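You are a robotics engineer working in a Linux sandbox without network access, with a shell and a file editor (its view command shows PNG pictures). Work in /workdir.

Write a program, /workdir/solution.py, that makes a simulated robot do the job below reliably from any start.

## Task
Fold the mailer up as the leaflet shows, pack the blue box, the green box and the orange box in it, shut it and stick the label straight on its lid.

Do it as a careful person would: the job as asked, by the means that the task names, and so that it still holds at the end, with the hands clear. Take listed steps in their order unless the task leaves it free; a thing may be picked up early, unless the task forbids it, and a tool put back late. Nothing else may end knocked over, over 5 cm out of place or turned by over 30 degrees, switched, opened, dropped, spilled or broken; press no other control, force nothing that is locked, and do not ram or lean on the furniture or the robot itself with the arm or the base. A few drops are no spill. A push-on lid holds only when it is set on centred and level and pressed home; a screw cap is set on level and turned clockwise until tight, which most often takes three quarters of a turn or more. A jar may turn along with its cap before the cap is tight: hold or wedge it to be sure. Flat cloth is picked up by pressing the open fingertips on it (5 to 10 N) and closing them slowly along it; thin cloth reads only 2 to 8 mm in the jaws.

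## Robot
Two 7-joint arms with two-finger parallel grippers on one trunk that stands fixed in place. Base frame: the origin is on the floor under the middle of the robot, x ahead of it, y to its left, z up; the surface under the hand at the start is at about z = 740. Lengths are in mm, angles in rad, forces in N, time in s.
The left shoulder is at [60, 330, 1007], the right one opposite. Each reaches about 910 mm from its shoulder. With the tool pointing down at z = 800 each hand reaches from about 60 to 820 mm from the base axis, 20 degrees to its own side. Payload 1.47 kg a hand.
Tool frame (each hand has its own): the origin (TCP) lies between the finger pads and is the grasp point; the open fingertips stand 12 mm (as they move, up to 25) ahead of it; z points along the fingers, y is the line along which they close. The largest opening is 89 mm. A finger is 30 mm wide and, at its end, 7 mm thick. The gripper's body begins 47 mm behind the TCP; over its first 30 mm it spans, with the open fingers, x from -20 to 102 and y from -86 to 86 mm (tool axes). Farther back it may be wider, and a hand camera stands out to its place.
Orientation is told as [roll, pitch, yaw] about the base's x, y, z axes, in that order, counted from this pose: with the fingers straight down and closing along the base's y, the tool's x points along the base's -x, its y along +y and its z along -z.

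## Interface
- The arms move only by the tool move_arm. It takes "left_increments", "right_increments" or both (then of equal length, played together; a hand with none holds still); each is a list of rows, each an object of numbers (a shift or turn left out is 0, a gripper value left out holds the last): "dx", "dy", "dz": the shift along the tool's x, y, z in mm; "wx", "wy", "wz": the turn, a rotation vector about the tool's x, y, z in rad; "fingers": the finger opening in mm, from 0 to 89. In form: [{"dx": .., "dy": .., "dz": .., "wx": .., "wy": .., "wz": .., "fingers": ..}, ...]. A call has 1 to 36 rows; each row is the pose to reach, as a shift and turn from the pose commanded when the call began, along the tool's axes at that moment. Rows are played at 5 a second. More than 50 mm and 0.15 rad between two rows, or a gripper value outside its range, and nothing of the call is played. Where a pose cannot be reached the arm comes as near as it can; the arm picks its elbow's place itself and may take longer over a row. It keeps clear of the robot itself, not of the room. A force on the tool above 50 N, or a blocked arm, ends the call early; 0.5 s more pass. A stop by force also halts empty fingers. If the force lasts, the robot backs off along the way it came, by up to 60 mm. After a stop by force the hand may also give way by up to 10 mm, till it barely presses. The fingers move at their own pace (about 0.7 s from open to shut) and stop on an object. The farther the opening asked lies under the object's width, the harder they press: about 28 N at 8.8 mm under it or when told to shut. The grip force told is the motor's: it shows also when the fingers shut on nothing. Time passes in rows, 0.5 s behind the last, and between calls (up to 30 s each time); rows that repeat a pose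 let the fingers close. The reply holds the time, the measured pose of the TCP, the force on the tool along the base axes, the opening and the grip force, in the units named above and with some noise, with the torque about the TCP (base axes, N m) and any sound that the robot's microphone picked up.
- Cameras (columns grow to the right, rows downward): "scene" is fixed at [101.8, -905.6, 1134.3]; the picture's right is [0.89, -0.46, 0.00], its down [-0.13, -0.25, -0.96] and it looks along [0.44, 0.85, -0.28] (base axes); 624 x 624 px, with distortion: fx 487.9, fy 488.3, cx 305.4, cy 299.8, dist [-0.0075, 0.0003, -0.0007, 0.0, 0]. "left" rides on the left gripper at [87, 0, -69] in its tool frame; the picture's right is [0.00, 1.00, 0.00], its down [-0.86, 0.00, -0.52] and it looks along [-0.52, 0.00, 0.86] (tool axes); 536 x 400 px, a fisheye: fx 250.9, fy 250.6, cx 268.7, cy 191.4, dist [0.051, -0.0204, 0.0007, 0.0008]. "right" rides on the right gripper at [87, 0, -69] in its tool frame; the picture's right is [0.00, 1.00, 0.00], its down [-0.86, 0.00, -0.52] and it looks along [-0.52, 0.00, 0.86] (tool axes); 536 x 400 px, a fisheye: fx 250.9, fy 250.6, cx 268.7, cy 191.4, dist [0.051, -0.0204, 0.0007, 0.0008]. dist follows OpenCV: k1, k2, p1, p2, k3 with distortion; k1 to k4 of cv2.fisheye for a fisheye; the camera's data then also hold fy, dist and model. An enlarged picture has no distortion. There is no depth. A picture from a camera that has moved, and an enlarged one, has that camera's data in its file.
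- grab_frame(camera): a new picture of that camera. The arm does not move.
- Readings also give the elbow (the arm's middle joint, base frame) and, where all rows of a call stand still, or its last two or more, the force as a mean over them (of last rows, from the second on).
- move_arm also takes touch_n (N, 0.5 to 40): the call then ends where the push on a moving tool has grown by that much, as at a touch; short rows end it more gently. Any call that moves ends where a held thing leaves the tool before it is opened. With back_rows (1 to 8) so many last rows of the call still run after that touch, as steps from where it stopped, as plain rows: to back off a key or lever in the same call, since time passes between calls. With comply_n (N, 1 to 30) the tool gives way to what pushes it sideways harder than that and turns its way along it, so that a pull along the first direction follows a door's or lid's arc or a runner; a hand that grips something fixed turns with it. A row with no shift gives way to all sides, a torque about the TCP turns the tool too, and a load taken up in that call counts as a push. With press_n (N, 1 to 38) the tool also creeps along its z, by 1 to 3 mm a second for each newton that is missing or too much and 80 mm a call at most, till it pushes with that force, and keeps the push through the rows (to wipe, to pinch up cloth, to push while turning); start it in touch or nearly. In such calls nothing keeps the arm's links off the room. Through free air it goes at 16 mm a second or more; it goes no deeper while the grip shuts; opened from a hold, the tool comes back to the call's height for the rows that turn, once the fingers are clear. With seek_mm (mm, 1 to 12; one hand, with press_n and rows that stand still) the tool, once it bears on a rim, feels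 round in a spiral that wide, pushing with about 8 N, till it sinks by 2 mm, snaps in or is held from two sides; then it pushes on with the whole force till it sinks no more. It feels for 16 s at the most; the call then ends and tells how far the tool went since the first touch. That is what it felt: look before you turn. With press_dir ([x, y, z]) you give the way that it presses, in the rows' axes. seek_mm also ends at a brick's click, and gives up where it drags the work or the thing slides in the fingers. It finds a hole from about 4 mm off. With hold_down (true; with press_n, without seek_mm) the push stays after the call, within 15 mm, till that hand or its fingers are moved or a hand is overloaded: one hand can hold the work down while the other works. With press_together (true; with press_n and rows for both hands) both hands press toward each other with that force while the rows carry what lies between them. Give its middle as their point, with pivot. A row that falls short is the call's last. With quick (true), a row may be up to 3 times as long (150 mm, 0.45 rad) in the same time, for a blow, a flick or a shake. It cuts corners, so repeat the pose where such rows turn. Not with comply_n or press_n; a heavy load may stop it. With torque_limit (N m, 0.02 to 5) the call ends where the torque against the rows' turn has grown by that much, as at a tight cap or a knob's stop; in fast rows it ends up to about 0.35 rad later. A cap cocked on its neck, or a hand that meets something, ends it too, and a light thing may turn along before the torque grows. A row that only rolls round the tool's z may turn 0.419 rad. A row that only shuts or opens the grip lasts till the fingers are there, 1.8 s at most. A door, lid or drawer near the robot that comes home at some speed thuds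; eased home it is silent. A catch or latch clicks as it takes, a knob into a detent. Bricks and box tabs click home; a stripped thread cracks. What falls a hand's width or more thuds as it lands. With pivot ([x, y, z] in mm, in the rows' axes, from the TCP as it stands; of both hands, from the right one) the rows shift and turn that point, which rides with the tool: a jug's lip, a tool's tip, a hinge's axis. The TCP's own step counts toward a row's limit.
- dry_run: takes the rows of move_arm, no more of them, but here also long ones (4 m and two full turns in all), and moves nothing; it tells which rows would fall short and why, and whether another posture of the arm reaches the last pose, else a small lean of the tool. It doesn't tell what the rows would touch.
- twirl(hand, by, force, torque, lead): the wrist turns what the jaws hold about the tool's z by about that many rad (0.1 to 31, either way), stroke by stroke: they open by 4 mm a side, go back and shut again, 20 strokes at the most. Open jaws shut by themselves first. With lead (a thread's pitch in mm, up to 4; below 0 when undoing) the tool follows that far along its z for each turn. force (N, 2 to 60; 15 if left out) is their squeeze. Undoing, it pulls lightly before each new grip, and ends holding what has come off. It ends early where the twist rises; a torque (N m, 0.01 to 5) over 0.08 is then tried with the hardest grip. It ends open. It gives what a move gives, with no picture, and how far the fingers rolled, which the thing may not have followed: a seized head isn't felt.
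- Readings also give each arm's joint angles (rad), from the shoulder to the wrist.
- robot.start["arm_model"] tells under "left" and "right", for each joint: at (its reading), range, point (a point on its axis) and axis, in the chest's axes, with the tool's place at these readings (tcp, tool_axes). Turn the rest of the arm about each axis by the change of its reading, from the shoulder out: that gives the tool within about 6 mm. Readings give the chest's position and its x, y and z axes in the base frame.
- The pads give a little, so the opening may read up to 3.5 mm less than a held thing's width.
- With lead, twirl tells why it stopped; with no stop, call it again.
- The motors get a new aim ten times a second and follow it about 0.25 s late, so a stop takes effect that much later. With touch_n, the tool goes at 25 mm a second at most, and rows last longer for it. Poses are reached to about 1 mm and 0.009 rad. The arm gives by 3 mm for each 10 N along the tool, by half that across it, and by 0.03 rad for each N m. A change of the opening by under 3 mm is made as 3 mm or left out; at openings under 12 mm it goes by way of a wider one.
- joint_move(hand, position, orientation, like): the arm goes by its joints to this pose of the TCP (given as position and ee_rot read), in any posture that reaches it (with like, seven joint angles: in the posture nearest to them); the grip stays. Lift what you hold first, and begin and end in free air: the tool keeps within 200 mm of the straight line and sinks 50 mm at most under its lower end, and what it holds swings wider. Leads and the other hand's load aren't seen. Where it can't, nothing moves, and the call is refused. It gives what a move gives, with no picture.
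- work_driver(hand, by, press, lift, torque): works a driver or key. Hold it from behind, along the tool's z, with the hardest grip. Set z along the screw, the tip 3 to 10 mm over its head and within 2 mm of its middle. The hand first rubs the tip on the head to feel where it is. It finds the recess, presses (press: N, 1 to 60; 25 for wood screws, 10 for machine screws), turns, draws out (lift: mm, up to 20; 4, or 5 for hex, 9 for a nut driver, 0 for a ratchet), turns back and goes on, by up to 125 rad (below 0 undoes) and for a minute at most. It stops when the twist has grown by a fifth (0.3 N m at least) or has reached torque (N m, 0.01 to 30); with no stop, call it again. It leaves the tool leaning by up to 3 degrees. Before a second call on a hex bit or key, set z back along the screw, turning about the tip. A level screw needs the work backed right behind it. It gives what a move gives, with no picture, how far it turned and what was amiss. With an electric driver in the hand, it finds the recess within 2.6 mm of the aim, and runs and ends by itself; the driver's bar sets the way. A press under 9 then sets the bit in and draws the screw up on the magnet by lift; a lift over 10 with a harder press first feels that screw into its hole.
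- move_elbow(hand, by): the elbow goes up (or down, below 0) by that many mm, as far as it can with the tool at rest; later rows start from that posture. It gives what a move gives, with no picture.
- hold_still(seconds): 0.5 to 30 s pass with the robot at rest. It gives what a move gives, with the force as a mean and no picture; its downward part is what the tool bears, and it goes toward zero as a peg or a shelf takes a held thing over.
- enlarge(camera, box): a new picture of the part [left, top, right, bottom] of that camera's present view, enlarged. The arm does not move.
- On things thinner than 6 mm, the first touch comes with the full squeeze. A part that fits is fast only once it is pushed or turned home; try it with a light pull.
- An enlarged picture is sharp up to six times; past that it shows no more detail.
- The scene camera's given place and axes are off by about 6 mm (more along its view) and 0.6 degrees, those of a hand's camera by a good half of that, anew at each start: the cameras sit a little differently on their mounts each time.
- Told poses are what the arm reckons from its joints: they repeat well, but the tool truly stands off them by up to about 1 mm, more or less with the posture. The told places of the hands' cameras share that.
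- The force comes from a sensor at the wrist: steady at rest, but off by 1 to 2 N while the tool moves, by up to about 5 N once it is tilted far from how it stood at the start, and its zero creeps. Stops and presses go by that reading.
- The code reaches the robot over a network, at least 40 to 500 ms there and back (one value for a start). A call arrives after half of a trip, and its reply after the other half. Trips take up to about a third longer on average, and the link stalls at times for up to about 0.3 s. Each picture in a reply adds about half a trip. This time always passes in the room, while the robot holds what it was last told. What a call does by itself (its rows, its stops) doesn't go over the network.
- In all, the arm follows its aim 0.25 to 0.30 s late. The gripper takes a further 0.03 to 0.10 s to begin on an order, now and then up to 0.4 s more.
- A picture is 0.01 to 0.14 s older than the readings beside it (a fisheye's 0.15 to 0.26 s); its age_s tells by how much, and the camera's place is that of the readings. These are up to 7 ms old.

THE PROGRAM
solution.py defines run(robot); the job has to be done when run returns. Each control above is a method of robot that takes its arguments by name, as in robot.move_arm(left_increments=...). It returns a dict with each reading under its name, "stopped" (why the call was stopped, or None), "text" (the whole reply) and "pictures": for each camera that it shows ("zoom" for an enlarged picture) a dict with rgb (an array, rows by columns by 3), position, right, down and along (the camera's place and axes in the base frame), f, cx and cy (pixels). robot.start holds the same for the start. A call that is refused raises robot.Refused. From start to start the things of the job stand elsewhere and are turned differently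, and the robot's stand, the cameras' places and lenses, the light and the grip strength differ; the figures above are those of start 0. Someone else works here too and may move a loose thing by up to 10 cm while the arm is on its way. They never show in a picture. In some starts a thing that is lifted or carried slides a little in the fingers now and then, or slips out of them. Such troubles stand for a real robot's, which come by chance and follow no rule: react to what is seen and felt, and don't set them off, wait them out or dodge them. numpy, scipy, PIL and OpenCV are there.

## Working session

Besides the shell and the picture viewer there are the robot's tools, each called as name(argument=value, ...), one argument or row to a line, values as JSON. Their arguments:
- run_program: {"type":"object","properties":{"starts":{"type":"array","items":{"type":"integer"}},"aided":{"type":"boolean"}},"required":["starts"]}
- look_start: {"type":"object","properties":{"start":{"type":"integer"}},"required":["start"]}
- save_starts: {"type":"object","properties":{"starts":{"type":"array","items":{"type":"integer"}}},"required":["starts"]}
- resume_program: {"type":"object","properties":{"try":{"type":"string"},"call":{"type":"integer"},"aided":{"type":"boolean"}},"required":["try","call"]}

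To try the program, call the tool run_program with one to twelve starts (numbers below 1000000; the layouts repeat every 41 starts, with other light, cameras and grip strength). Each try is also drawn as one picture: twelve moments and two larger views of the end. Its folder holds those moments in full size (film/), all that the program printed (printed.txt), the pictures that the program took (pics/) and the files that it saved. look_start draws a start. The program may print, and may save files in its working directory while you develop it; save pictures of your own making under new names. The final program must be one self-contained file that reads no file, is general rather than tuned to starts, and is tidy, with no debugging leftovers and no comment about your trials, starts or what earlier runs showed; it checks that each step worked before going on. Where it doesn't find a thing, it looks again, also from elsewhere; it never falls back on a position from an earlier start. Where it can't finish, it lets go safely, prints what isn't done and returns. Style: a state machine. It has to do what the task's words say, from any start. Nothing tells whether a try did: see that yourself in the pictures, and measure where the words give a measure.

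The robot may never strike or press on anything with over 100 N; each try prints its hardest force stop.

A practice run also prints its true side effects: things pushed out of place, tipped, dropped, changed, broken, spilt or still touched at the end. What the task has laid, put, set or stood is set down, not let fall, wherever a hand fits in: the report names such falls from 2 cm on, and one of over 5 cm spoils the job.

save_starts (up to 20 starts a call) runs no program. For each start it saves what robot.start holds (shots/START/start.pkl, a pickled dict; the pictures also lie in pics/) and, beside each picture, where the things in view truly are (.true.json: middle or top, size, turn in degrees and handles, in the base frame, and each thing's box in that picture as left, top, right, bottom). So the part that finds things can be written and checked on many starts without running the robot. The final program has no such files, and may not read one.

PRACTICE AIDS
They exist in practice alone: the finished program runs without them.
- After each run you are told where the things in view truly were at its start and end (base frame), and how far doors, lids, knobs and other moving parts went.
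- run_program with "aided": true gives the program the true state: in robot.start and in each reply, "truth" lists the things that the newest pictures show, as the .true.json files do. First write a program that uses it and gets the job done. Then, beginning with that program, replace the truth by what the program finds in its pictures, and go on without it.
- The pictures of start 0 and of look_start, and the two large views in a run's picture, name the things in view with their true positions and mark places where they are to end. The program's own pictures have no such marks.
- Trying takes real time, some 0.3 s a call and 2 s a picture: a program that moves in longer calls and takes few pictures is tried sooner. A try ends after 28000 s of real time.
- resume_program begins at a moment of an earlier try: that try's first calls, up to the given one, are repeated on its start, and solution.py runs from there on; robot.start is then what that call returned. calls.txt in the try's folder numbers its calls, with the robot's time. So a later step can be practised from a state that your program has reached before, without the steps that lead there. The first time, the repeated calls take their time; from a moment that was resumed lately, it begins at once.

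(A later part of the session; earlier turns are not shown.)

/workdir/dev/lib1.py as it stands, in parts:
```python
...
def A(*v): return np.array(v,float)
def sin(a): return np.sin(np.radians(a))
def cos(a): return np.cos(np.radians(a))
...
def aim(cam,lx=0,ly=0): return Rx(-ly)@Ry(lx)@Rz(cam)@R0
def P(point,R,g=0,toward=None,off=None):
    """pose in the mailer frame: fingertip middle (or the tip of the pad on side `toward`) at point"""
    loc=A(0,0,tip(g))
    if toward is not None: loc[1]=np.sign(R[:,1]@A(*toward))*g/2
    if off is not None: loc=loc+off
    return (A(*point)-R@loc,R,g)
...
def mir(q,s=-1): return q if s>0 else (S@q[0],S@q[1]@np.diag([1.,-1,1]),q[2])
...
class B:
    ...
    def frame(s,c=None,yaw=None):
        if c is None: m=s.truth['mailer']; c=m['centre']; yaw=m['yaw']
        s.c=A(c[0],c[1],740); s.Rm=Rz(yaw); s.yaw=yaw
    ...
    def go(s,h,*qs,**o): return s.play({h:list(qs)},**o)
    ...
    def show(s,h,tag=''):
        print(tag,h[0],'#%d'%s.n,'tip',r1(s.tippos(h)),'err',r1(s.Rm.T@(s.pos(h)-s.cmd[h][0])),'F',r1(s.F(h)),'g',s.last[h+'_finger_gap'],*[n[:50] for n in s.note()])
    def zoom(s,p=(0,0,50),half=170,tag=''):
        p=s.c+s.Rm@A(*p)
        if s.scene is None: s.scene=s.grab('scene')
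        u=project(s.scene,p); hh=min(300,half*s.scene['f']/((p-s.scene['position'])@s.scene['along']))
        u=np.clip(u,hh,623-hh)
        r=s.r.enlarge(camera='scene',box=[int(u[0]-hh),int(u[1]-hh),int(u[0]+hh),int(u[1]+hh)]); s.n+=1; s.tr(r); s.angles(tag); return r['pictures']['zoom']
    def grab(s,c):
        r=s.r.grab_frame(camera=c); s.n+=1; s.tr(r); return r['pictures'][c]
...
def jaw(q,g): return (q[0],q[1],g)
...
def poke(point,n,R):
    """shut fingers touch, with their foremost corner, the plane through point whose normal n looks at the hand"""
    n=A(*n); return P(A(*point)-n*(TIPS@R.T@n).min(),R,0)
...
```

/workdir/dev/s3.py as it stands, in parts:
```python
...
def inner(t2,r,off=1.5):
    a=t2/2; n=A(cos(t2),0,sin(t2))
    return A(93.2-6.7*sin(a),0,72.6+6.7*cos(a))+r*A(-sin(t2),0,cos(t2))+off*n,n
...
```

```bash
cd /workdir; cat dev/lib1.py; cat dev/s2.py
```

```text
import numpy as np, cv2, builtins
from scipy.spatial.transform import Rotation as Rot
_log=open('log.txt','w')
def print(*a): builtins.print(*a,file=_log,flush=True)
R0=np.diag([-1.,1,-1])
def rv(v): return Rot.from_rotvec(v).as_matrix()
def Rz(a): return rv([0,0,np.radians(a)])
def Rx(a): return rv([np.radians(a),0,0])
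def Ry(a): return rv([0,np.radians(a),0])
def A(*v): return np.array(v,float)
def sin(a): return np.sin(np.radians(a))
def cos(a): return np.cos(np.radians(a))
def tip(g): return -30+np.sqrt(55**2-(g/2-9.03)**2)
def r1(v): return np.round(v,1).tolist()
def project(c,P):
    d=np.asarray(P,float)-c['position']; x=d@c['right']; y=d@c['down']; z=d@c['along']
    return np.stack([c['f']*x/z+c['cx'],c['f']*y/z+c['cy']],-1)
def aim(cam,lx=0,ly=0): return Rx(-ly)@Ry(lx)@Rz(cam)@R0
def P(point,R,g=0,toward=None,off=None):
    """pose in the mailer frame: fingertip middle (or the tip of the pad on side `toward`) at point"""
    loc=A(0,0,tip(g))
    if toward is not None: loc[1]=np.sign(R[:,1]@A(*toward))*g/2
    if off is not None: loc=loc+off
    return (A(*point)-R@loc,R,g)
S=np.diag([-1.,1,1])
def mir(q,s=-1): return q if s>0 else (S@q[0],S@q[1]@np.diag([1.,-1,1]),q[2])
def _r(a,t):
    c,s=np.cos(t),np.sin(t); x,y,z=a
    K=np.array([[0,-z,y],[z,0,-x],[-y,x,0]]); return np.eye(3)+s*K+(1-c)*K@K
JAX=np.array([(0,0,1),(0,1,0)]*3+[(0,0,1)],float)
JPT=np.array([(0,0,0),(0,0,0),(0,0,293),(52.5,0,293),(-25,0,635.5),(-25,0,635.5),(-101,0,732.5)],float)
TCP0=np.array([-101,0,882.4]); TOOL0=np.diag([-1.,-1,1])
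JLO=np.array([-3.05,-2.02,-3.05,-0.05,-3.05,-1.65,-3.05]); JHI=np.array([3.05,2.05,3.05,3.15,3.05,3.1,3.05])
SH=np.array([60,-330,1007.]); MY=np.diag([1.,-1,1])
def fk(q):
    R=np.eye(3); t=SH.copy(); ax=[]; pt=[]
    for a,p,v in zip(JAX,JPT,q):
        ax.append(R@a); pt.append(R@p+t); Q=_r(a,v); t=t+R@(p-Q@p); R=R@Q
    return R@TCP0+t,R@TOOL0,np.array(ax),np.array(pt)
def ik(h,p,R,q,like=None,n=60):
    if h=='left': p,R=MY@p,MY@R@MY
    q=np.array(q,float)
    for i in range(n):
        a,B,ax,pt=fk(q); e=np.r_[(p-a)/300,Rot.from_matrix(R@B.T).as_rotvec()]
        J=np.vstack([np.cross(ax,a-pt).T/300,ax.T]); Ji=J.T@np.linalg.inv(J@J.T+1e-3*np.eye(6)); d=Ji@e
        if like is not None and i<n-8: d+=0.3*(np.eye(7)-Ji@J)@((like-q)*np.array([1,1,1,0,0,0,0]))
        elif abs(e).max()<1e-4: break
        q=np.clip(q+d*min(1,0.4/abs(d).max()),JLO,JHI)
    return q,np.linalg.norm(e[:3])*300+np.linalg.norm(e[3:])*300
def posture(h,W):
    path=[W[0]]
    for (p,R),(p2,R2) in zip(W,W[1:]):
        w=Rot.from_matrix(R2@R.T).as_rotvec(); n=int(max(np.linalg.norm(w)/0.25,np.linalg.norm(p2-p)/60))+1
        path+=[(p+(p2-p)*k/n,rv(w*k/n)@R) for k in range(1,n+1)]
    best=(None,1e9)
    for like in ((-0.4,0.6,1.0,2.0),(0.5,0.3,0,2.0)):
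        for j7 in (-2,0,2):
            q0,e=ik(h,*W[0],[*like,0,0.5,j7],A(*like,0,0,0),40); q=q0; cost=0
            for p,R in path:
                q,e=ik(h,p,R,q,None,8); m=np.minimum(q-JLO,JHI-q)
                cost=max(cost,min(e,50)+10*np.maximum(0,0.4-m).sum()+max(0,abs(q[4])-1)+max(0,0.25-q[1])*3)
                if cost>best[1]: break
            if cost<best[1]: best=(q0,cost)
    return best
class B:
    def __init__(s,robot,n=0):
        s.r=robot; s.last=robot.start; s.cmd={}; s.truth={}; s.n=n; s.k={}; s.Rm=np.eye(3); s.c=np.zeros(3); s.scene=None
        if 'left_position' not in s.last: s.last=robot.hold_still(seconds=0.5); s.n+=1
        for h in ('left','right'): s.cmd[h]=(s.pos(h),s.rot(h),s.last[h+'_finger_gap']); s.k[h]=2
        s.tr(robot.start); s.scene=(robot.start.get('pictures') or {}).get('scene')
    def tr(s,r):
        s.seen=[]
        for t in r.get('truth') or []: s.truth[t['name']]=t; s.seen.append(t['name'])
    def frame(s,c=None,yaw=None):
        if c is None: m=s.truth['mailer']; c=m['centre']; yaw=m['yaw']
        s.c=A(c[0],c[1],740); s.Rm=Rz(yaw); s.yaw=yaw
    def pos(s,h): return np.array(s.last[h+'_position'])
    def rot(s,h): return Rot.from_euler('xyz',s.last[h+'_ee_rot']).as_matrix()@R0
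    def F(s,h): return s.Rm.T@np.array(s.last[h+'_contact_force'])
    def loc(s,p): return s.Rm.T@(p-s.c)
    def at(s,h): q=s.cmd[h]; return (s.loc(q[0]),s.Rm.T@q[1],q[2])
    def tippos(s,h,toward=None):
        R=s.Rm.T@s.rot(h); g=s.last[h+'_finger_gap']; return s.loc(s.pos(h))-P((0,0,0),R,g,toward)[0]
    def dense(s,paths,step,turn):
        n=max(len(v) for v in paths.values()); out={h:[] for h in paths}; cur={h:s.cmd[h] for h in paths}
        for i in range(n):
            nx={}
            for h,v in paths.items():
                q=v[min(i,len(v)-1)]; nx[h]=(s.c+s.Rm@q[0],s.Rm@q[1],q[2])
            w={h:Rot.from_matrix(nx[h][1]@cur[h][1].T).as_rotvec() for h in paths}
            m=max(max(1,int(np.ceil(np.linalg.norm(nx[h][0]-cur[h][0])/step-1e-6)),int(np.ceil(np.linalg.norm(w[h])/turn))) for h in paths)
            for h in paths:
                a,b=cur[h],nx[h]
                out[h]+=[(a[0]+(b[0]-a[0])*j/m,rv(w[h]*j/m)@a[1],b[2]) for j in range(1,m+1)]
            cur=nx
        return out
    def play(s,paths,step=40,turn=0.13,**o):
        paths=s.dense(paths,step,turn); n=len(next(iter(paths.values())))
        if 'press_dir' in o: o['press_dir']=[float(x) for x in s.cmd[next(iter(paths))][1].T@s.Rm@A(*o['press_dir'])]
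        k=-36
        while k+36<n:
            k+=36
            kw={}
            for h,v in paths.items():
                p0,Rc,_=s.cmd[h]; rows=[]
                for p,R,g in v[k:k+36]:
                    d=Rc.T@(p-p0); w=Rot.from_matrix(Rc.T@R).as_rotvec()
                    row=dict(zip(('dx','dy','dz','wx','wy','wz'),map(float,(*d,*w))))
                    row['fingers']=float(np.clip(g,0,89)); rows.append(row)
                kw[h+'_increments']=rows
            s.last=s.r.move_arm(**kw,**o); s.n+=1
            for h,v in paths.items():
                s.cmd[h]=v[k:k+36][-1]
                e=s.pos(h)-s.cmd[h][0]; w=Rot.from_matrix(s.rot(h)@s.cmd[h][1].T).as_rotvec()
                if s.last['stopped'] or 'press_n' in o or [n for n in s.note() if not n.startswith('heard')]:
                    if s.note() and 'as was asked' not in str(s.last['stopped']): print('NOTE #%d'%s.n,h,r1(e),r1(np.degrees(w)),s.last[h+'_joint angles'],s.note())
                    s.cmd[h]=(s.pos(h),s.rot(h),s.cmd[h][2]); s.k[h]=0
                elif np.linalg.norm(s.F(h))<1.0:
                    s.k[h]+=1; a=1/min(s.k[h],12)
                    if np.linalg.norm(e)>4 or np.linalg.norm(w)>0.05: print('OFF #%d'%s.n,h,r1(e),r1(np.degrees(w)),s.last[h+'_joint angles']); a=1; s.k[h]=1
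                    s.cmd[h]=(s.cmd[h][0]+a*e,rv(a*w)@s.cmd[h][1],s.cmd[h][2])
            if 'left the tool' in str(s.last['stopped']): k+=int(s.last['stopped'].split('row ')[1].split()[0])-36; continue
            if s.last['stopped'] and 'as was asked' not in str(s.last['stopped']) and 'touch_n' not in o: s.zoom(); raise RuntimeError(s.last['stopped'])
            if s.last['stopped']: break
        return s.last
    def note(s): return [l for l in s.last['text'].split('\n') if l and not l.startswith(('left_','right_','chest','time_s','left joints','right joints','stops so far'))]
    def go(s,h,*qs,**o): return s.play({h:list(qs)},**o)
    def by(s,h,d,g=None,**o):
        q=s.at(h); return s.go(h,(q[0]+A(*d),q[1],q[2] if g is None else g),**o)
    def grip(s,h,g): q=s.at(h); return s.go(h,*[(q[0],q[1],g)]*3)
    def hold(s,h,q,n=30):
        s.go(h,(q[0]+A(0,0,60),q[1],q[2]),(q[0]+A(0,0,6),q[1],q[2]))
        s.go(h,*[s.at(h)]*5,press_n=n,press_dir=(0,0,-1),hold_down=True); s.show(h,'hold')
    def show(s,h,tag=''):
        print(tag,h[0],'#%d'%s.n,'tip',r1(s.tippos(h)),'err',r1(s.Rm.T@(s.pos(h)-s.cmd[h][0])),'F',r1(s.F(h)),'g',s.last[h+'_finger_gap'],*[n[:50] for n in s.note()])
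    def zoom(s,p=(0,0,50),half=170,tag=''):
        p=s.c+s.Rm@A(*p)
        if s.scene is None: s.scene=s.grab('scene')
        u=project(s.scene,p); hh=min(300,half*s.scene['f']/((p-s.scene['position'])@s.scene['along']))
        u=np.clip(u,hh,623-hh)
        r=s.r.enlarge(camera='scene',box=[int(u[0]-hh),int(u[1]-hh),int(u[0]+hh),int(u[1]+hh)]); s.n+=1; s.tr(r); s.angles(tag); return r['pictures']['zoom']
    def grab(s,c):
        r=s.r.grab_frame(camera=c); s.n+=1; s.tr(r); return r['pictures'][c]
    def angles(s,tag=''):
        sh=lambda n:''.join(w[0] for w in n.split()[1:]) if n!='mailer lid' else 'lid'
        m=s.truth.get('mailer')
        print('   @',tag,'#%d'%s.n,' '.join('%s=%.0f'%(sh(n),s.truth[n]['now']) for n in sorted(s.seen) if 'now' in s.truth[n] and abs(s.truth[n]['now'])>0.7), (m['centre'],m['yaw'],m['tilt']) if 'mailer' in s.seen else '')
    def table(s,h,q):
        s.go(h,(q[0]+A(0,0,60),q[1],q[2]),(q[0]+A(0,0,5),q[1],q[2]))
        s.go(h,(q[0]-A(0,0,4),q[1],q[2]),step=1.5,touch_n=1.5); z=s.loc(s.pos(h))[2]-q[0][2]; print('table',h,round(z,2)); return z

    def jump(s,h,q,*then):
        W=[(s.c+s.Rm@v[0],s.Rm@v[1]) for v in (q,*then)]; p,R=W[0]
        j,cost=posture(h,W)
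        s.last=s.r.joint_move(hand=h,position=[float(v) for v in p],orientation=[float(v) for v in Rot.from_matrix(R@R0).as_euler('xyz')],like=[float(v) for v in j]); s.n+=1
        s.cmd[h]=(s.pos(h),s.rot(h),s.cmd[h][2]); s.k[h]=0; print('jump',h[0],round(cost,1),np.round(j,1).tolist(),np.round(s.last[h+'_joint angles'],1).tolist(),*s.note())
        return s.go(h,q)
    def swing(s,h,q):
        """to pose q, rolling the way round that joint 7 allows"""
        p0,Ra,g=s.at(h); Rb=q[1]
        D=Ra.T@Rb; tw=np.arctan2(D[1,0]-D[0,1],D[0,0]+D[1,1]); sg=1 if h=='right' else -1
        j=s.last[h+'_joint angles'][6]
        tw=min((tw-2*np.pi,tw,tw+2*np.pi),key=lambda t:abs(j+sg*t))
        w=Rot.from_matrix(Rb@rv([0,0,-tw])@Ra.T).as_rotvec(); n=max(1,int(abs(tw)/0.5)+1)
        return s.go(h,*[(p0+(q[0]-p0)*k/n,rv(w*k/n)@Ra@rv([0,0,tw*k/n]),q[2]) for k in range(1,n+1)],step=48,turn=0.145)
def up(q,d=60,g=None): return (q[0]+A(0,0,d),q[1],q[2] if g is None else g)
def back(q,d=60,g=None): return (q[0]-d*q[1][:,2],q[1],q[2] if g is None else g)
def jaw(q,g): return (q[0],q[1],g)
def about(q,R,c): return (A(*c)+R@(q[0]-A(*c)),R@q[1],q[2])
def shift(q,d): return (q[0]+A(*d),q[1],q[2])
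def fwall(th,X,d=25,lean=0,cam=0,g=0):
    q=P((X,-51.5-(71-d)*cos(th),1.5+(71-d)*sin(th)),aim(cam,lean,th-90),0); return jaw(q,g)
TIPS=np.array([(x,y,z) for sx in (1,-1) for sy in (1,-1) for x,y,z in ((12*sx,6*sy,0),(16*sx,6*sy,-4),(8.5*sx,11.5*sy,-5))],float)
def poke(point,n,R):
    """shut fingers touch, with their foremost corner, the plane through point whose normal n looks at the hand"""
    n=A(*n); return P(A(*point)-n*(TIPS@R.T@n).min(),R,0)
def tilted(az,tilt,cam):
    """hand's top leans by tilt toward the compass direction az (0 = +x, 90 = +y)"""
    return rv(A(-sin(az),cos(az),0)*np.radians(tilt))@Rz(cam)@R0
def press(b,h,q,n,pull=(0,0,0)):
    b.go(h,up(q,5)); q=b.at(h)
    b.go(h,*[q]*3,*[shift(q,A(*pull)*k/3) for k in (1,2,3,3)],press_n=n,press_dir=(0,0,-1),hold_down=True); b.show(h,'hold')
def unpress(b,h,d=60):
    q=b.at(h); b.go(h,up(q,18),step=9); b.cmd[h]=(b.pos(h),b.rot(h),q[2]); b.k[h]=0; b.by(h,(0,0,d))
HAND={1:'right',-1:'left'}
class Flap:
    def __init__(s,o,az,L,cam,G=70): s.o=A(*o,0); s.az=az; s.u=A(cos(az),sin(az),0); s.L=L; s.cam=cam; s.G=G; s.z=0
    def d(s,th): return s.u*cos(th)+A(0,0,sin(th))
    def n(s,th): return s.u*sin(th)-A(0,0,cos(th))
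    def pad(s,th,tilt,pre,g=None,off=0): return P(s.o+s.d(th)*(s.L-pre)+A(0,0,s.z)+s.n(th)*off,tilted(s.az,tilt,s.cam),s.G if g is None else g,s.u)
    def tipat(s,th,T,D=14,pre=0):
        R=tilted(s.az,T,s.cam); ax=R[:,2]; inw=-(s.u*cos(T)-A(0,0,sin(T))); E=s.o+A(0,0,1.5)+s.d(th)*s.L+s.n(th)*1.5
        if th+T<90: return P(E+D*ax-inw*(11.5-pre),R,0)
        return poke(E-s.d(th)*D,s.n(th),R)
    def held(s,th,depth,g=0): return jaw(P(s.o+s.d(th)*(s.L-depth)+A(0,0,1.5),tilted(s.az,90-th,s.cam),0),g)
def nick(b,h,f,pre,top=58,tilt=14):
    f.z=0; f.z=b.table(h,f.pad(0,3.5,-6))-0.5
    T=lambda th:np.interp(th,(0,top),(3.5,tilt)); Q=lambda th:np.interp(th,(0,24,60),(pre,pre,min(pre-1,6)))
    b.go(h,*[f.pad(0,3.5,p) for p in (-6,-2,2,(2+pre)/2,pre,pre)],*[f.pad(th,T(th),Q(th)) for th in (*range(3,25,3),*range(30,top,6),top)],step=8); b.show(h,'nick')
    b.go(h,f.pad(top-10,tilt,3),f.pad(top-20,tilt,-10),up(f.pad(top-20,tilt,-12),22))
def push(b,h,f,to,T=26,rest=None,D=21):
    t0=np.degrees(np.arcsin(19/f.L)); q=shift(f.tipat(t0,T,14),f.u*10)
    b.go(h,up(q,45),up(q,45),up(q,45),q)
    b.go(h,*[f.tipat(t,T,np.interp(t,(t0,t0+30),(14,D)),np.interp(t+T,(45,75),(3,0))) for t in (*np.arange(t0,to,8),to,to)],step=12); b.show(h,'over')
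    r=0.56*to-14 if rest is None else rest
    b.go(h,*[f.tipat(t,T,D) for t in np.linspace(to,r-8,6)]); b.show(h,'back'); b.go(h,up(shift(f.tipat(r-8,T,D),f.u*8),60))
```

```bash
cd /workdir; cat dev/s3.py; cat dev/s4.py; cat dev/e14.py; cat dev/e15.py
```

```text
def away(b,s,z=170): h=HAND[s]; q=b.at(h); b.go(h,(A(q[0][0],q[0][1],max(z,q[0][2])),q[1],q[2]),(A(230*s,q[0][1],max(z,q[0][2])),q[1],q[2]))
def backear(b,s,to=170):
    w,o=HAND[s],HAND[-s]; f=Flap((90*s,81),90-90*s,47.5,90)
    b.jump(w,up(f.pad(0,3.5,-6),150),f.pad(0,3.5,-6),f.tipat(30,26),f.tipat(165,26))
    q=mir(P((-10,34,8),aim(90,-25,0),0),s); b.jump(o,up(q,150),q); press(b,o,q,26,(4*s,0,0))
    nick(b,w,f,6); b.zoom((60*s,81,20),120); push(b,w,f,to); b.zoom((60*s,81,20),120)
def fgrip(s,th,g=0,lean=15): return mir(fwall(th,-40,25,-lean,0,g),s)
def frontwall(b,s,to=143):
    w,o=HAND[s],HAND[-s]; f=Flap((40*s,-51.5),-90,71,90+90*s)
    b.by(w,(60*s,-60,60)); b.jump(w,up(f.pad(0,3.5,-6),150),f.pad(0,3.5,-6),f.tipat(20,20),f.tipat(143,20),fgrip(-s,90))
    q=b.at(o); b.go(o,*[shift(q,(0,-3*k,0)) for k in (1,2,3,3)],press_n=26,press_dir=(0,0,-1),hold_down=True); b.show(o,'hold')
    nick(b,w,f,10); b.zoom((0,0,40),170); push(b,w,f,to,20,85); b.zoom((0,0,40),170)
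def holdfront(b,s,jump=True):
    h=HAND[s]; q=fgrip(-s,83,40)
    if jump: b.jump(h,up(q,130),q)
    b.go(h,up(q,60),q); b.grip(h,0); b.go(h,up(fgrip(-s,86),-2)); b.show(h,'front')
def letfront(b,s): h=HAND[s]; b.go(h,fgrip(-s,83)); b.grip(h,30); b.go(h,back(b.at(h),50))
def frontear(b,s,to=170,z=32):
    w=HAND[s]; R=aim(90); F=np.array([(x,y,0) for x in (-16,16) for y in (-6,6)]+[(x,y,0) for x in (-8.5,8.5) for y in (-11.5,11.5)])
    def orbit(al,r=34,off=1.5):
        d=A(cos(al),sin(al),0); n=A(sin(al),-cos(al),0)
        return mir(P(A(90,-51.5,z)+r*d+n*(off-(F@R.T@n).min()),R,0),s)
    b.jump(w,up(orbit(0,off=20),150),orbit(0),orbit(90),orbit(165)); b.go(w,orbit(0,off=20))
    b.go(w,*[orbit(a) for a in (*range(0,to,10),*[to]*10)]); b.show(w,'ear'); b.zoom((60*s,-20,40),120)
    b.go(w,*[orbit(a,off=3) for a in range(to-15,60,-15)],up(orbit(70,off=5),70)); b.zoom((60*s,-20,40),120)
def backwall(b,s):
    w,o=HAND[s],HAND[-s]; f=Flap((30*s,222.1),90,64,90+90*s)
    def path(ph,g=0): return Flap((30*s,51.5+170.6*cos(ph)),90,64+170.6*sin(ph),90+90*s).held(90,25,g)
    b.jump(w,up(f.pad(0,3.5,-6),150),f.pad(0,3.5,-6),f.tipat(20,8),path(0),path(45),path(90))
    q=mir(P((-35,150,12),aim(0,-25,-20),0),s); q2=mir(P((-25,0,12),aim(0,-5,-20),0),s); b.jump(o,up(q,160),q,q2); press(b,o,q,26,(0,8,0))
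    nick(b,w,f,10,tilt=6); b.zoom((0,170,40),170); push(b,w,f,115,8); b.zoom((0,170,40),170)
    q=shift(path(0,56),(0,14,0)); b.go(w,up(q,50),up(q,50),q,jaw(q,35),path(0,12),path(0),path(0),path(0)); b.show(w,'tuck')
    unpress(b,o,110); b.go(o,up(q2,110)); press(b,o,q2,14)
    b.go(w,*[path(p) for p in np.linspace(0,92,24)]); b.show(w,92); b.zoom((0,40,90),210)
    unpress(b,o,110); b.by(o,(-70*s,-30,30))
    q=hold2(s,30); b.jump(o,up(q,130),q); b.go(o,q); b.zoom((-50*s,0,60),150); b.grip(o,0); b.show(o,'ears'); b.zoom((-50*s,0,60),150)
    b.grip(w,50); b.go(w,shift(b.at(w),(0,-15,55)),shift(b.at(w),(170*s,-30,55))); b.zoom((0,40,90),210)
def hold2(s,g=0): return mir(jaw(P((-90,4,22),aim(90,0,-15),0),g),s)
def inner(t2,r,off=1.5):
    a=t2/2; n=A(cos(t2),0,sin(t2))
    return A(93.2-6.7*sin(a),0,72.6+6.7*cos(a))+r*A(-sin(t2),0,cos(t2))+off*n,n
def side(b,s,Y=0,L=-15):
    w,o=HAND[s],HAND[-s]; q=b.at(o)
    roll=lambda a:mir(about(mir(q,s),Ry(-a),(-93.2,0,0)),s)
    def strip(t,r=134): n=A(sin(t),0,-cos(t)); return mir(P(A(93.2+r*cos(t),Y,1.5+r*sin(t))+np.interp(t,(10,55),(16,6))*n,aim(90,35,L*t/80),0),s)
    def top(t2): p,n=inner(t2,48); return mir(poke(p+A(0,Y,0),n,aim(90,np.interp(t2,(0,90),(35,0)),L)),s)
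    t0=mir(P((255,Y,28),aim(90,35),0),s); b.jump(w,up(t0,150),t0,strip(50),strip(80),top(85),hold2(-s)); b.go(w,t0)
    b.go(o,*[roll(a) for a in (3,6,9,11,11)]); b.show(o,'rolled'); b.zoom((120*s,0,40),170)
    b.go(w,mir(P((229,Y,26),aim(90,35),0),s),step=8); b.show(w,'under')
    b.go(o,*[roll(a) for a in (8,5,2,0)],up(q,-2)); b.show(o,'down'); b.zoom((120*s,0,40),170)
    b.go(w,*[strip(t) for t in range(20,61,4)]); b.show(w,'60'); b.show(o); b.zoom((70*s,0,60),150)
    b.go(w,*[strip(t) for t in range(64,81,4)],*[top(t) for t in range(0,86,10)],top(85)); b.show(w,'t85'); b.zoom((70*s,0,60),150)
    def two(x,z,xo=97): return mir(P((x,Y+4,z),aim(90,0,L),xo-x,(-1,0,0)),s)
    p=mir(b.at(w),s); p=p[0]+p[1][:,2]*tip(0)
    b.go(w,*[two(p[0],p[2],p[0]+g) for g in (10,20,30,40,50,60,60)])
    b.go(w,*[two(p[0],z,p[0]+60) for z in (78,72,66)],*[two(x,z) for x,z in ((42,58),(45,50),(50,42))]); b.show(w,'in'); b.zoom((70*s,0,60),150)
    b.go(w,*[two(x,z) for x,z in ((55,36),(60,32),(65,30),(70,28))],*[two(x,28,96) for x in (75,80,84,84)]); b.show(w,'x84'); b.zoom((70*s,0,60),150)
    q=mir(jaw(P((90,Y+4,27),aim(90,0,L),0),0),s); b.go(w,*[q]*3); b.show(w,'pinch'); b.zoom((70*s,0,60),150)
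    b.go(w,*[up(q,-d) for d in (2,4,6,6)]); b.show(w,'push'); b.go(w,q); b.zoom((70*s,0,60),150)
def tpath(s,ph,g=0): return Flap((30*s,51.5+170.6*cos(ph)),90,64+170.6*sin(ph),90+90*s).held(90,25,g)
def egrip(s,th,g=0,y=29,z=26,L=26): return about(mir(jaw(P((90,y,z),aim(90,0,-L),0),g),s),Rx(th-90),(0,51.5,1.5))
def roll2(b,s,Y=18,L=-26):
    w,o=HAND[s],HAND[-s]; q=b.at(o)
    roll=lambda a:mir(about(mir(q,s),Ry(-a),(-93.2,0,0)),s)
    def strip(t,r=134): n=A(sin(t),0,-cos(t)); return mir(P(A(93.2+r*cos(t),Y,1.5+r*sin(t))+np.interp(t,(10,55),(16,6))*n,aim(90,35,L*t/80),0),s)
    def top(t2): p,n=inner(t2,48); return mir(poke(p+A(0,np.interp(t2,(0,60),(Y,-8)),0),n,aim(90,np.interp(t2,(0,90),(35,0)),L)),s)
    def two(x,z,xo=97): return mir(P((x,np.interp(z,(35,70),(Y+4,-4)),z),aim(90,0,L),xo-x,(-1,0,0)),s)
    t0=mir(P((255,Y,28),aim(90,35),0),s); b.jump(w,up(t0,150),t0,strip(50),strip(80),top(85),two(84,14)); b.go(w,t0)
    b.go(o,*[roll(a) for a in (3,6,9,11,11)])
    b.go(w,mir(P((229,Y,26),aim(90,35),0),s),step=8)
    b.go(o,*[roll(a) for a in (8,5,2,0)],up(q,-2)); b.show(o,'down')
    b.go(w,*[strip(t) for t in range(20,81,4)],*[top(t) for t in range(0,86,10)],top(85)); b.show(w,'t85'); b.zoom((70*s,0,60),150)
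    p=mir(b.at(w),s); p=p[0]+p[1][:,2]*tip(0)
    b.go(w,*[two(p[0],p[2],p[0]+g) for g in (10,20,30,40,50,60,60)],*[two(p[0],z,p[0]+60) for z in (78,72,66)],*[two(x,z) for x,z in ((42,58),(45,50),(50,42))]); b.show(w,'in'); b.zoom((70*s,0,60),150)
    b.go(w,*[two(x,z) for x,z in ((55,36),(60,32),(65,30),(70,28))],*[two(x,28,96) for x in (75,80,84,85,85)]); b.show(w,'x85'); b.zoom((70*s,0,60),150)
    b.go(w,two(85,11,96),step=2,touch_n=14); b.show(w,'palm'); b.zoom((70*s,0,60),150)
    q=mir(jaw(P((90,Y+4,24),aim(90,0,L),0),0),s); b.go(w,jaw(q,12),q,q,q,up(q,-2)); b.show(w,'pinch'); b.zoom((70*s,0,60),150)
def tuck(b,s):
    w,o=HAND[s],HAND[-s]; f=Flap((30*s,222.1),90,64,90+90*s)
    b.jump(w,up(f.pad(0,3.5,-6),150),f.pad(0,3.5,-6),f.tipat(20,8),tpath(s,0),tpath(s,45),tpath(s,90))
    q=mir(P((-45,165,8),aim(180,-16,-15),0),s); b.jump(o,up(q,160),q); press(b,o,q,26,(0,4,0))
    nick(b,w,f,10,tilt=6); b.zoom((0,170,40),170); push(b,w,f,120,8); unpress(b,o,130); away(b,-s); b.zoom((0,170,40),170)
def tpath(s,ph,g=0): return Flap((30*s,51.5+170.6*cos(ph)),90,64+170.6*sin(ph),90+90*s).held(90,25,g)
def raiseback(b,s):
    w,o=HAND[s],HAND[-s]
    b.go(o,up(fgrip(s,91),-3)); b.show(o,'91')
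    q=shift(tpath(s,0,66),(0,14,-4)); b.go(w,up(q,60),up(q,60),q,jaw(q,50),jaw(shift(q,(0,-7,2)),30),tpath(s,0,12),*[tpath(s,0)]*3); b.show(w,'tuck')
    b.go(w,*[tpath(s,p) for p in np.linspace(0,24,7)]); b.show(w,24); b.show(o); b.zoom((0,90,60),210)
    b.go(w,*[tpath(s,p) for p in np.linspace(28,91,17)]); b.show(w,91); b.show(o); b.zoom((0,40,90),210)
    letfront(b,-s); b.by(o,(-70*s,-30,30))
    q=hold2(s,36); b.jump(o,up(q,130),q); b.go(o,q); b.zoom((-50*s,0,60),150); b.grip(o,0); b.show(o,'ears'); b.zoom((-50*s,0,60),150)
    b.grip(w,40); b.go(w,shift(b.at(w),(0,0,50)),shift(b.at(w),(170*s,-30,55))); b.zoom((0,40,90),210)
def run(robot):
    b=B(robot,96); b.frame((459,66),-86)
    holdfront(b,1); b.frame((400,95),-88); b.go('right',up(fgrip(-1,86),1),step=15); letfront(b,1); away(b,1); b.grab('scene'); b.frame()
    tuck(b,-1); b.frame(); holdfront(b,1); raiseback(b,-1); b.frame(); side(b,-1)
    b.grip('right',30); b.go('right',back(b.at('right'),70)); away(b,1); b.zoom((0,0,60),170)
    side(b,1)
    b.grip('left',30); b.grip('right',30); b.go('left',back(b.at('left'),70)); b.go('right',back(b.at('right'),70)); away(b,1); away(b,-1); b.zoom((0,0,90),170)
def run(robot):
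    b=B(robot,138); b.frame((402,91),-87)
    for h in ('left','right'): b.cmd[h]=jaw(b.cmd[h],0)
    s=-1; w='left'
    bent=lambda a:about(tpath(s,90),Rx(-a),(0,51.5,172.1)); b.go(w,*[bent(a) for a in range(0,36,5)],*[bent(35)]*20); b.zoom((0,60,120),200); b.go(w,*[bent(a) for a in range(30,0,-6)],*[tpath(s,p) for p in np.linspace(88,47,10)]); b.grip(w,30); b.go(w,shift(b.at(w),(0,-10,45)),shift(b.at(w),(-160,-130,45))); b.zoom((0,60,100),250)
    th=b.truth['mailer back wall']['now']; b.frame()
    q=egrip(s,th,36); b.jump(w,back(q,90),q,egrip(s,92)); b.go(w,q); b.grip(w,0); b.show(w,'ear')
    b.go(w,*[egrip(s,t) for t in np.linspace(th,91,12)],up(egrip(s,91),-1)); b.show(w,'up'); b.zoom((0,0,80),200)
    b.go('right',fgrip(-1,86)); b.grip('right',24); b.go('right',back(b.at('right'),45)); away(b,1); b.zoom((0,0,80),200); b.frame()
    roll2(b,1)
    b.grip('left',30); b.go('left',back(b.at('left'),80)); away(b,-1); b.zoom((0,0,60),170); b.frame()
    roll2(b,-1)
    b.grip('left',30); b.grip('right',30); b.go('left',back(b.at('left'),80)); b.go('right',back(b.at('right'),80)); away(b,1); away(b,-1); b.zoom((0,0,90),170)
```

```bash
cd /workdir; cat dev/geo.py; cat dev/t5.py; cat dev/last.sh; cat dev/mont.py; cat dev/cam.py; cat dev/truth.py
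```

```text
import numpy as np, cv2, re
src=open('/workdir/dev/lib1.py').read()
exec(re.sub(r"_log=.*\ndef print.*\n","",src))
EAR=[(90,54.3),(133.5,54.3),(137.5,58.3),(137.5,103.5),(112.5,118),(90,119.3)]
WING=[(82,125),(91,126),(100,129),(113,136),(126,148),(143,167),(143,193),(82,214)]
def rect(x0,x1,y0,y1): return [(x0,y0),(x1,y0),(x1,y1),(x0,y1)]
def fl(p,sx=1,sy=1): return [(sx*x,sy*y) for x,y in p]
T={'base':(None,None,None,rect(-93.2,93.2,-51.5,51.5)),
 'fw':('base',(0,-51.5),(-1,0),rect(-90,90,-122,-51.5)),'bw':('base',(0,51.5),(1,0),rect(-90,90,51.5,122.4)),
 'lid':('bw',(0,122.4),(1,0),rect(-82,82,122.4,222.1)),'tf':('lid',(0,222.1),(1,0),[(-78,222.1),(78,222.1),(78,270),(73,281),(62,286),(-62,286),(-73,281),(-78,270)])}
for n,s in (('r',1),('l',-1)):
    T[n+'fe']=('fw',(90*s,0),(0,-s),fl(EAR,s,-1)); T[n+'be']=('bw',(90*s,0),(0,-s),fl(EAR,s)); T[n+'lw']=('lid',(82*s,0),(0,-s),fl(WING,s))
    T[n+'ow']=('base',(93.2*s,0),(0,-s),fl(rect(93.2,164.3,-52.8,52.8),s)); T[n+'wt']=(n+'ow',(164.3*s,0),(0,-s),fl(rect(164.3,171,-48.7,48.7),s))
    T[n+'iw']=(n+'wt',(171*s,0),(0,-s),fl([(171,-48.7),(239.5,-45.8),(242.5,-9),(242.5,9),(239.5,45.8),(171,48.7)],s))
def panels(ang):
    F={}
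    for n,(par,pt,ax,poly) in T.items():
        if par is None: F[n]=(np.eye(3),np.zeros(3)); continue
        R,t=F[par]; Q=rv(A(*ax,0)*np.radians(ang.get(n,0))); c=A(*pt,1.5)
        F[n]=(R@Q,t+R@(c-Q@c))
    return F
def on(ang,n,x,y,z=1.5): R,t=panels(ang)[n]; return R@A(x,y,z)+t
def _box(x,y,z,s=4):
    g=[np.linspace(a,b,max(2,int(abs(b-a)/s)+2)) for a,b in (x,y,z)]
    P=np.stack(np.meshgrid(*g,indexing='ij'),-1); m=np.ones(P.shape[:3],bool); m[1:-1,1:-1,1:-1]=False
    return P[m]
def _bar(a,b,w,r,s=4):
    a,b=A(*a),A(*b); L=np.linalg.norm(b-a); u=(b-a)/L; B=_box((-w,w),(-r,r),(-r*.5,L+r*.5),s)
    return np.stack([B[:,0],a[0]+B[:,2]*u[0]+B[:,1]*u[1],a[1]+B[:,2]*u[1]-B[:,1]*u[0]],-1)
_c={}
def hand_local(g):
    g=round(g)
    if g in _c: return _c[g]
    t=tip(g); H={}; h=g/2
    d=np.arcsin((h-9)/55)-np.radians(40.2); el=A(35,-91)+A(49*np.cos(d)+18*np.sin(d),-49*np.sin(d)+18*np.cos(d))
    f=np.vstack([_box((-12,12),(h,h+6),(t-4,t),3),_box((-16,16),(h,h+6),(t-45,t-4),3),_box((-8.5,8.5),(h+6,h+11.5),(t-45,t-5),3)])
    k=np.vstack([_bar((h+11,t-46),(h+26,t-61),11,6),_bar((h+26,t-61),el,7,5),_bar(el,(35,-91),7,5),_bar((h+11,t-46),(20,-76),10,4)])
    m=A(1,-1,1); H['f+']=f; H['f-']=f*m; H['kn']=np.vstack([k,k*m])
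    b=_box((-1,1),(-1,1),(0,1),0.1); w=np.minimum(1,b[:,2]*2.2)
    H['body']=np.stack([b[:,0]*(20+14*w),b[:,1]*(48-8*b[:,2]**2),-47-93*b[:,2]],-1)
    a=np.linspace(0,2*np.pi,24)[:,None]; z=np.linspace(-140,-290,16)[None]
    H['wrist']=np.stack([42*np.cos(a)+0*z,42*np.sin(a)+0*z,z+0*a],-1).reshape(-1,3)
    H['box']=_box((-55,-32),(-17,17),(-115,-70),6)
    cb=_bar((32,-128),(92,-88),7,7,6)[:,[1,0,2]]
    H['cam']=np.vstack([_box((77,110),(-15,15),(-100,-60),6),cb])
    _c[g]=H; return H
def hand(q): return {k:q[0]+v@q[1].T for k,v in hand_local(q[2]).items()}
def pdist(P,poly):
    V=np.array(poly,float); E=np.roll(V,-1,0)-V; D=P[:,None]-V
    t=np.clip((D*E).sum(-1)/(E*E).sum(-1),0,1); d=np.linalg.norm(D-t[...,None]*E,axis=-1).min(1)
    cr=E[:,0]*D[...,1]-E[:,1]*D[...,0]; ins=(cr>=0).all(1)|(cr<=0).all(1)
    return np.where(ins,0,d)
def check(q,ang,other=None,lim=8,skip=()):
    H=hand(q); out=[]
    for n,(R,t) in panels(ang).items():
        for k,Pn in H.items():
            if n in skip or (n,k[0]) in skip: continue
            L=(Pn-t)@R; m=abs(L[:,2]-1.5)<lim+2
            if not m.any(): continue
            L=L[m]; d=np.hypot(pdist(L[:,:2],T[n][3]),np.maximum(abs(L[:,2]-1.5)-1.5,0)).min()
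            if d<lim: out.append('%s/%s %.0f'%(k,n,d))
    for k,Pn in H.items():
        if Pn[:,2].min()<lim: out.append('%s/table %.0f'%(k,Pn[:,2].min()))
    if other is not None:
        from scipy.spatial import cKDTree
        O=hand(other)
        best=min((cKDTree(v).query(w)[0].min(),k,j) for k,v in O.items() for j,w in H.items())
        if best[0]<30: out.append('%s/OTHER-%s %.0f'%(best[2],best[1],best[0]))
    return out
def draw(items,view=(30,35),s=1.1,size=380,cols=4,centre=(30,0,70),out='/workdir/dev/o.png'):
    ims=[]
    for qs,ang in items:
        for v in (view if isinstance(view,list) else [view]):
            az,el=v; d=A(sin(az)*cos(el),-cos(az)*cos(el),sin(el)); ex=A(cos(az),sin(az),0); ey=np.cross(d,ex)
            pr=lambda P:np.stack([size/2+s*(P-centre)@ex,size/2-s*(P-centre)@ey],-1)
            im=np.full((size,size,3),255,np.uint8); pts=[];col=[]
            for n,(R,t) in panels(ang).items():
                V=np.array(T[n][3],float); g=np.stack(np.meshgrid(*[np.arange(V[:,i].min(),V[:,i].max()+.1,1) for i in (0,1)]),-1).reshape(-1,2); g=g[pdist(g,V)==0]
                Pn=np.c_[g,np.full(len(g),1.5)]@R.T+t; pts.append(Pn); col.append(np.tile(A(90,150,200)*(.6+.4*abs(R[:,2]@A(.3,-.5,.8))),(len(g),1)))
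                for a,b in zip(V,np.roll(V,-1,0)):
                    e=np.c_[np.linspace(a,b,150),np.full(150,1.5)]@R.T+t+d; pts.append(e); col.append(np.zeros((150,3)))
            for i,q in enumerate(qs):
                for k,Pn in hand(q).items(): pts.append(Pn); col.append(np.tile({'f':(0,0,200),'k':(0,130,0),'c':(200,0,0)}.get(k[0],(150,150,150)),(len(Pn),1)))
            Pn=np.vstack(pts); C=np.vstack(col); o=np.argsort(Pn@d); u=pr(Pn[o]).astype(int); m=(u>=0).all(1)&(u<size-1).all(1); u=u[m]; C=C[o][m]
            u4=(u[:,None]+np.array([(0,0),(1,0),(0,1),(1,1)])).reshape(-1,2); im[u4[:,1],u4[:,0]]=np.repeat(C,4,0)
            ims.append(im)
    while len(ims)%cols: ims.append(ims[0]*0)
    cv2.imwrite(out,np.vstack([np.hstack(ims[i:i+cols]) for i in range(0,len(ims),cols)]))
from scipy.spatial import cKDTree
def cloud(ang,skip=()):
    out=[]
    for n,(R,t) in panels(ang).items():
        if n in skip: continue
        V=np.array(T[n][3],float); g=np.stack(np.meshgrid(*[np.arange(V[:,i].min(),V[:,i].max()+.1,3) for i in (0,1)]),-1).reshape(-1,2); g=g[pdist(g,V)==0]
        g=np.vstack([g]+[np.linspace(a,b,40) for a,b in zip(V,np.roll(V,-1,0))])
        out.append(np.c_[g,np.full(len(g),1.5)]@R.T+t)
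    return np.vstack(out)
def room(q,tree,parts=('kn','body','box','cam','wrist')):
    H=hand(q); Pn=np.vstack([H[k][::3] for k in parts])
    return min(tree.query(Pn,distance_upper_bound=31.5)[0].min()-1.5,Pn[:,2].min(),30)
from geo import *
for f in ('s2.py','s3.py','s4.py'): exec(open(f).read())
E=dict(fw=86,rfe=91,lfe=91,rbe=89,lbe=89,tf=35,lid=3)
for th in (47,90):
  for g,d in ((36,70),(36,35),(36,0),(3,0)):
    q=back(egrip(-1,th,g),d); print(th,g,d,check(q,dict(E,bw=th),fgrip(-1,86),lim=10,skip=(('lbe','f'),)))
a=dict(E,bw=90,row=90,rwt=90,riw=90)
for z in (28,20,14): print(z,check(P((85,22,z),aim(90,0,-26),11,(-1,0,0)),a,egrip(-1,90),lim=8,skip=[(n,'f') for n in ('row','rwt','riw','rbe','rfe')]))
#!/bin/bash
d=$(ls -d /workdir/runs/* | sort -V | tail -1); echo $d; cat $d/log.txt | cut -c1-${1:-220}
import sys,glob
from PIL import Image, ImageDraw
def mont(files,out,cols=3,w=520):
    ims=[Image.open(f).convert('RGB') for f in files]
    h=max(int(i.size[1]*w/i.size[0]) for i in ims)
    M=Image.new('RGB',(w*min(cols,len(ims)),h*((len(ims)+cols-1)//cols)))
    for k,(i,f) in enumerate(zip(ims,files)):
        i=i.resize((w,int(i.size[1]*w/i.size[0])),Image.LANCZOS); ImageDraw.Draw(i).text((3,3),f.split('/')[-1][:-4],fill=(255,0,0)); M.paste(i,((k%cols)*w,(k//cols)*h))
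    M.save(out)
if __name__=='__main__':
    # mont.py run pattern cols w [from:to]
    run=sorted(glob.glob('/workdir/runs/*'),key=lambda s:int(s.split('/')[-1].split('_')[0]))[-1] if sys.argv[1]=='-' else glob.glob(f'/workdir/runs/{sys.argv[1]}*')[0]
    fs=sorted(f for f in glob.glob(f'{run}/pics/*{sys.argv[2]}*.png') if '/000_' not in f)
    if len(sys.argv)>5: fs=eval(f'fs[{sys.argv[5]}]') if ':' in sys.argv[5] else [fs[int(i)] for i in sys.argv[5].split(',')]
    print(run,len(fs)); mont(fs,'/workdir/dev/m.png',int(sys.argv[3]),int(sys.argv[4]))
import numpy as np, json, cv2
from PIL import Image
def load(path):
    c=json.load(open(path.replace('.png','.json'))); c['rgb']=np.array(Image.open(path).convert('RGB'))
    for k in ('position','right','down','along'): c[k]=np.array(c[k])
    return c
def project(c,P):
    d=np.asarray(P,float)-c['position']; x=d@c['right']; y=d@c['down']; z=d@c['along']
    m=c.get('model'); fy=c.get('fy',c['f'])
    if m=='fisheye':
        r=np.hypot(x,y)+1e-9; t=np.arctan2(r,z); k=c['dist']; t2=t*t
        td=t*(1+t2*(k[0]+t2*(k[1]+t2*(k[2]+t2*k[3]))))
        u,v=x*td/r,y*td/r
    else:
        u,v=x/z,y/z
        if m=='radial':
            k=c['dist']; r2=u*u+v*v; g=1+r2*(k[0]+r2*(k[1]+r2*k[4]))
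            u,v=u*g+2*k[2]*u*v+k[3]*(r2+2*u*u), v*g+k[2]*(r2+2*v*v)+2*k[3]*u*v
    return np.stack([c['f']*u+c['cx'],fy*v+c['cy']],-1)
def ortho(c,o,ex,ey,xr,yr,s):
    xs=np.arange(xr[0],xr[1],s); ys=np.arange(yr[1],yr[0],-s)
    P=np.array(o)+xs[None,:,None]*np.array(ex)+ys[:,None,None]*np.array(ey)
    uv=project(c,P).astype(np.float32)
    return cv2.remap(c['rgb'],uv[...,0],uv[...,1],cv2.INTER_CUBIC)
import json,glob,pickle
def truth(s):
    d={}
    for f in sorted(glob.glob(f'/workdir/shots/{s}/pics/*.true.json')):
        for t in json.load(open(f))['things']:
            t.pop('box',None)
            d[t['name']]=t
    return d
def start(s): return pickle.load(open(f'/workdir/shots/{s}/start.pkl','rb'))
```

```bash
cd /workdir; cat runs/039_start4/log.txt; cat runs/040_start4/log.txt; tail -30 runs/038_start4/log.txt
```

```text
   @  #141 bw=86 fw=92 lfe=91 lid=4 rbe=87 rfe=90 row=1 tf=-36 ([402.0, 93.0, 743.0], -87.0, 1)
   @  #145 bw=42 fw=91 lbe=90 lfe=91 rbe=87 rfe=90 ([402.0, 93.0, 741.0], -87.0, 0)
jump l 1.3 [-0.5, 0.5, 0.9, 1.8, -0.3, 1.4, -2.6] [-0.5, 0.5, 0.9, 1.8, -0.2, 1.4, -2.6]
ear l #149 tip [-89.8, 53.9, 33.8] err [0.2, -0.5, -0.6] F [0.1, -1.9, 0.4] g 2.7
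up l #150 tip [-90.0, 29.1, 24.8] err [0.0, 0.6, 0.5] F [1.1, 1.2, 0.5] g 2.7
   @  #151 bw=91 fw=91 lbe=90 lfe=91 rbe=87 rfe=90 ([402.0, 93.0, 742.0], -87.0, 0)
   @  #156 bw=90 fw=82 lbe=90 lfe=91 ([402.0, 93.0, 741.0], -87.0, 0)
jump r 2.1 [-1.6, 1.0, 1.8, 2.5, -0.5, 0.9, -2.5] [-1.6, 1.1, 1.8, 2.4, -0.6, 0.9, -2.5]
down l #162 tip [-90.7, 27.5, 24.4] err [-0.9, -1.1, 2.0] F [-0.0, -4.1, 7.4] g 2.7
NOTE #163 right [2.2, -11.9, 23.8] [9.0, 1.3, 5.1] [-0.981, -0.065, 1.812, 2.498, -0.471, 0.187, -1.96] ['stopped in row 26 (right hand): the force on the tool passed its limit at 50 N (the readings are from after the stop); the commanded pose is now the measured one']
   @  #164 bw=92 fw=89 lbe=129 lfe=91 lid=4 rlw=-122 tf=14 ([356.0, 153.0, 742.0], -127.0, 0)
   @  #164 bw=91 fw=82 lbe=90 lfe=91 riw=7 row=12 rwt=7 ([401.0, 93.0, 742.0], -87.0, 0)
20 r #166 tip [223.8, 18.2, 34.5] err [-0.1, 0.2, 0.1] F [2.6, -0.1, 0.0] g 0.0
 l #166 tip [-90.2, 27.6, 24.2] err [0.1, 0.1, 0.0] F [0.7, -2.3, 6.2] g 2.7
   @  #167 bw=91 fw=82 lbe=90 lfe=91 riw=9 row=14 rwt=10 ([401.0, 93.0, 742.0], -87.0, 0)
24 r #168 tip [221.0, 17.9, 44.5] err [0.2, 0.0, 0.3] F [2.4, -0.3, 0.0] g 0.0
 l #168 tip [-90.2, 27.7, 24.2] err [0.1, 0.2, 0.0] F [0.6, -3.1, 6.7] g 2.7
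   @  #169 bw=91 fw=82 lbe=90 lfe=91 riw=9 row=18 rwt=10 ([401.0, 93.0, 742.0], -87.0, 0)
28 r #170 tip [216.8, 18.1, 53.5] err [-0.5, 0.1, -0.2] F [2.1, 0.3, 0.3] g 0.0
 l #170 tip [-90.2, 27.8, 24.2] err [0.1, 0.3, 0.0] F [0.4, -2.2, 6.2] g 2.7
   @  #171 bw=91 fw=82 lbe=90 lfe=91 riw=9 row=22 rwt=10 ([401.0, 93.0, 742.0], -87.0, 0)
32 r #172 tip [212.6, 17.6, 62.7] err [-0.2, -0.2, -0.3] F [2.0, -0.8, 0.2] g 0.0
 l #172 tip [-90.2, 27.8, 24.1] err [0.0, 0.3, -0.1] F [0.7, -2.0, 6.2] g 2.7
   @  #173 bw=91 fw=82 lbe=90 lfe=91 riw=9 row=26 rwt=9 ([401.0, 93.0, 742.0], -87.0, 0)
40 r #174 tip [201.5, 17.8, 80.4] err [-0.4, -0.1, -0.0] F [1.2, -0.7, 0.8] g 0.0
 l #174 tip [-90.1, 27.9, 24.1] err [0.1, 0.4, -0.1] F [0.8, -2.6, 6.4] g 2.7
   @  #175 bw=91 fw=82 lbe=90 lfe=91 riw=8 rwt=9 ([401.0, 93.0, 742.0], -87.0, 0)
   @  #143 bw=40 fw=91 lbe=90 lfe=91 rbe=87 rfe=90 ([402.0, 93.0, 741.0], -87.0, 0)
jump l 1.3 [-0.5, 0.6, 0.9, 1.8, -0.3, 1.4, -2.6] [-0.5, 0.6, 0.9, 1.8, -0.3, 1.4, -2.6]
ear l #147 tip [-89.9, 55.1, 33.5] err [0.2, -0.4, -0.9] F [0.6, -1.8, 0.4] g 2.7
up l #148 tip [-89.9, 28.9, 24.1] err [0.2, 0.3, -0.3] F [1.3, -0.3, 1.7] g 3.0
   @  #149 bw=91 fw=91 lbe=90 lfe=91 rbe=87 rfe=90 ([402.0, 93.0, 742.0], -87.0, 0)
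   @  #154 bw=91 fw=82 lbe=90 lfe=91 ([402.0, 93.0, 741.0], -87.0, 0)
jump r 2.2 [-1.6, 1.0, 1.8, 2.5, -0.5, 0.9, -2.5] [-1.6, 1.1, 1.8, 2.4, -0.6, 0.9, -2.5]
down l #160 tip [-90.5, 28.2, 23.9] err [-0.4, -0.6, 1.4] F [1.5, -2.0, 6.0] g 2.7
t85 r #161 tip [40.6, 18.1, 92.3] err [-0.8, -0.0, 3.4] F [2.0, -0.5, 4.0] g 0.0
   @  #162 lbe=90 lfe=91 lid=-8 riw=11 rlw=-1 rwt=68 tf=67 ([402.0, 94.0, 741.0], -87.0, 0)
NOTE #163 right [0.3, 2.7, 6.5] [-0.2, -0.7, 0.1] [0.061, 0.358, 0.794, 2.285, -1.241, 0.593, -1.349] ['stopped in row 13 (right hand): the held thing left the tool; the commanded pose is now the measured one']
   @  #164 bw=90 lbe=89 lfe=91 rbe=90 rfe=95 riw=42 rlw=-1 row=90 rwt=88 ([401.0, 93.0, 741.0], -86.0, 0)
```

```bash
cd /workdir; cat > dev/e16.py <<'EOF'
def run(robot):
    b=B(robot,162); b.frame((402,93),-87)
    for h in ('left','right'): b.cmd[h]=jaw(b.cmd[h],0)
    s=1; w,o='right','left'; Y=12; L=-26
    def strip(t,r=134): n=A(sin(t),0,-cos(t)); return mir(P(A(93.2+r*cos(t),Y,1.5+r*sin(t))+np.interp(t,(10,55),(16,6))*n,aim(90,35,L*t/80),0),s)
    def top(t2): p,n=inner(t2,48); return mir(poke(p+A(0,Y,0),n,aim(90,np.interp(t2,(0,90),(35,0)),L)),s)
    def look(tag): b.show(w,tag); b.show(o); b.zoom((70*s,0,70),150)
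    b.go(w,*[strip(t) for t in range(20,57,4)]); look('56')
    b.go(w,*[strip(t) for t in range(60,69,4)]); look('68')
    b.go(w,*[strip(t) for t in range(72,81,4)]); look('80')
    for t in (0,20,40,60,85):
        b.go(w,top(max(0,t-10)),top(t)); look('t%d'%t); b.grab('right')
EOF
cat dev/lib1.py dev/s2.py dev/s3.py dev/s4.py dev/e16.py > solution.py
```

```text
(no output)
```

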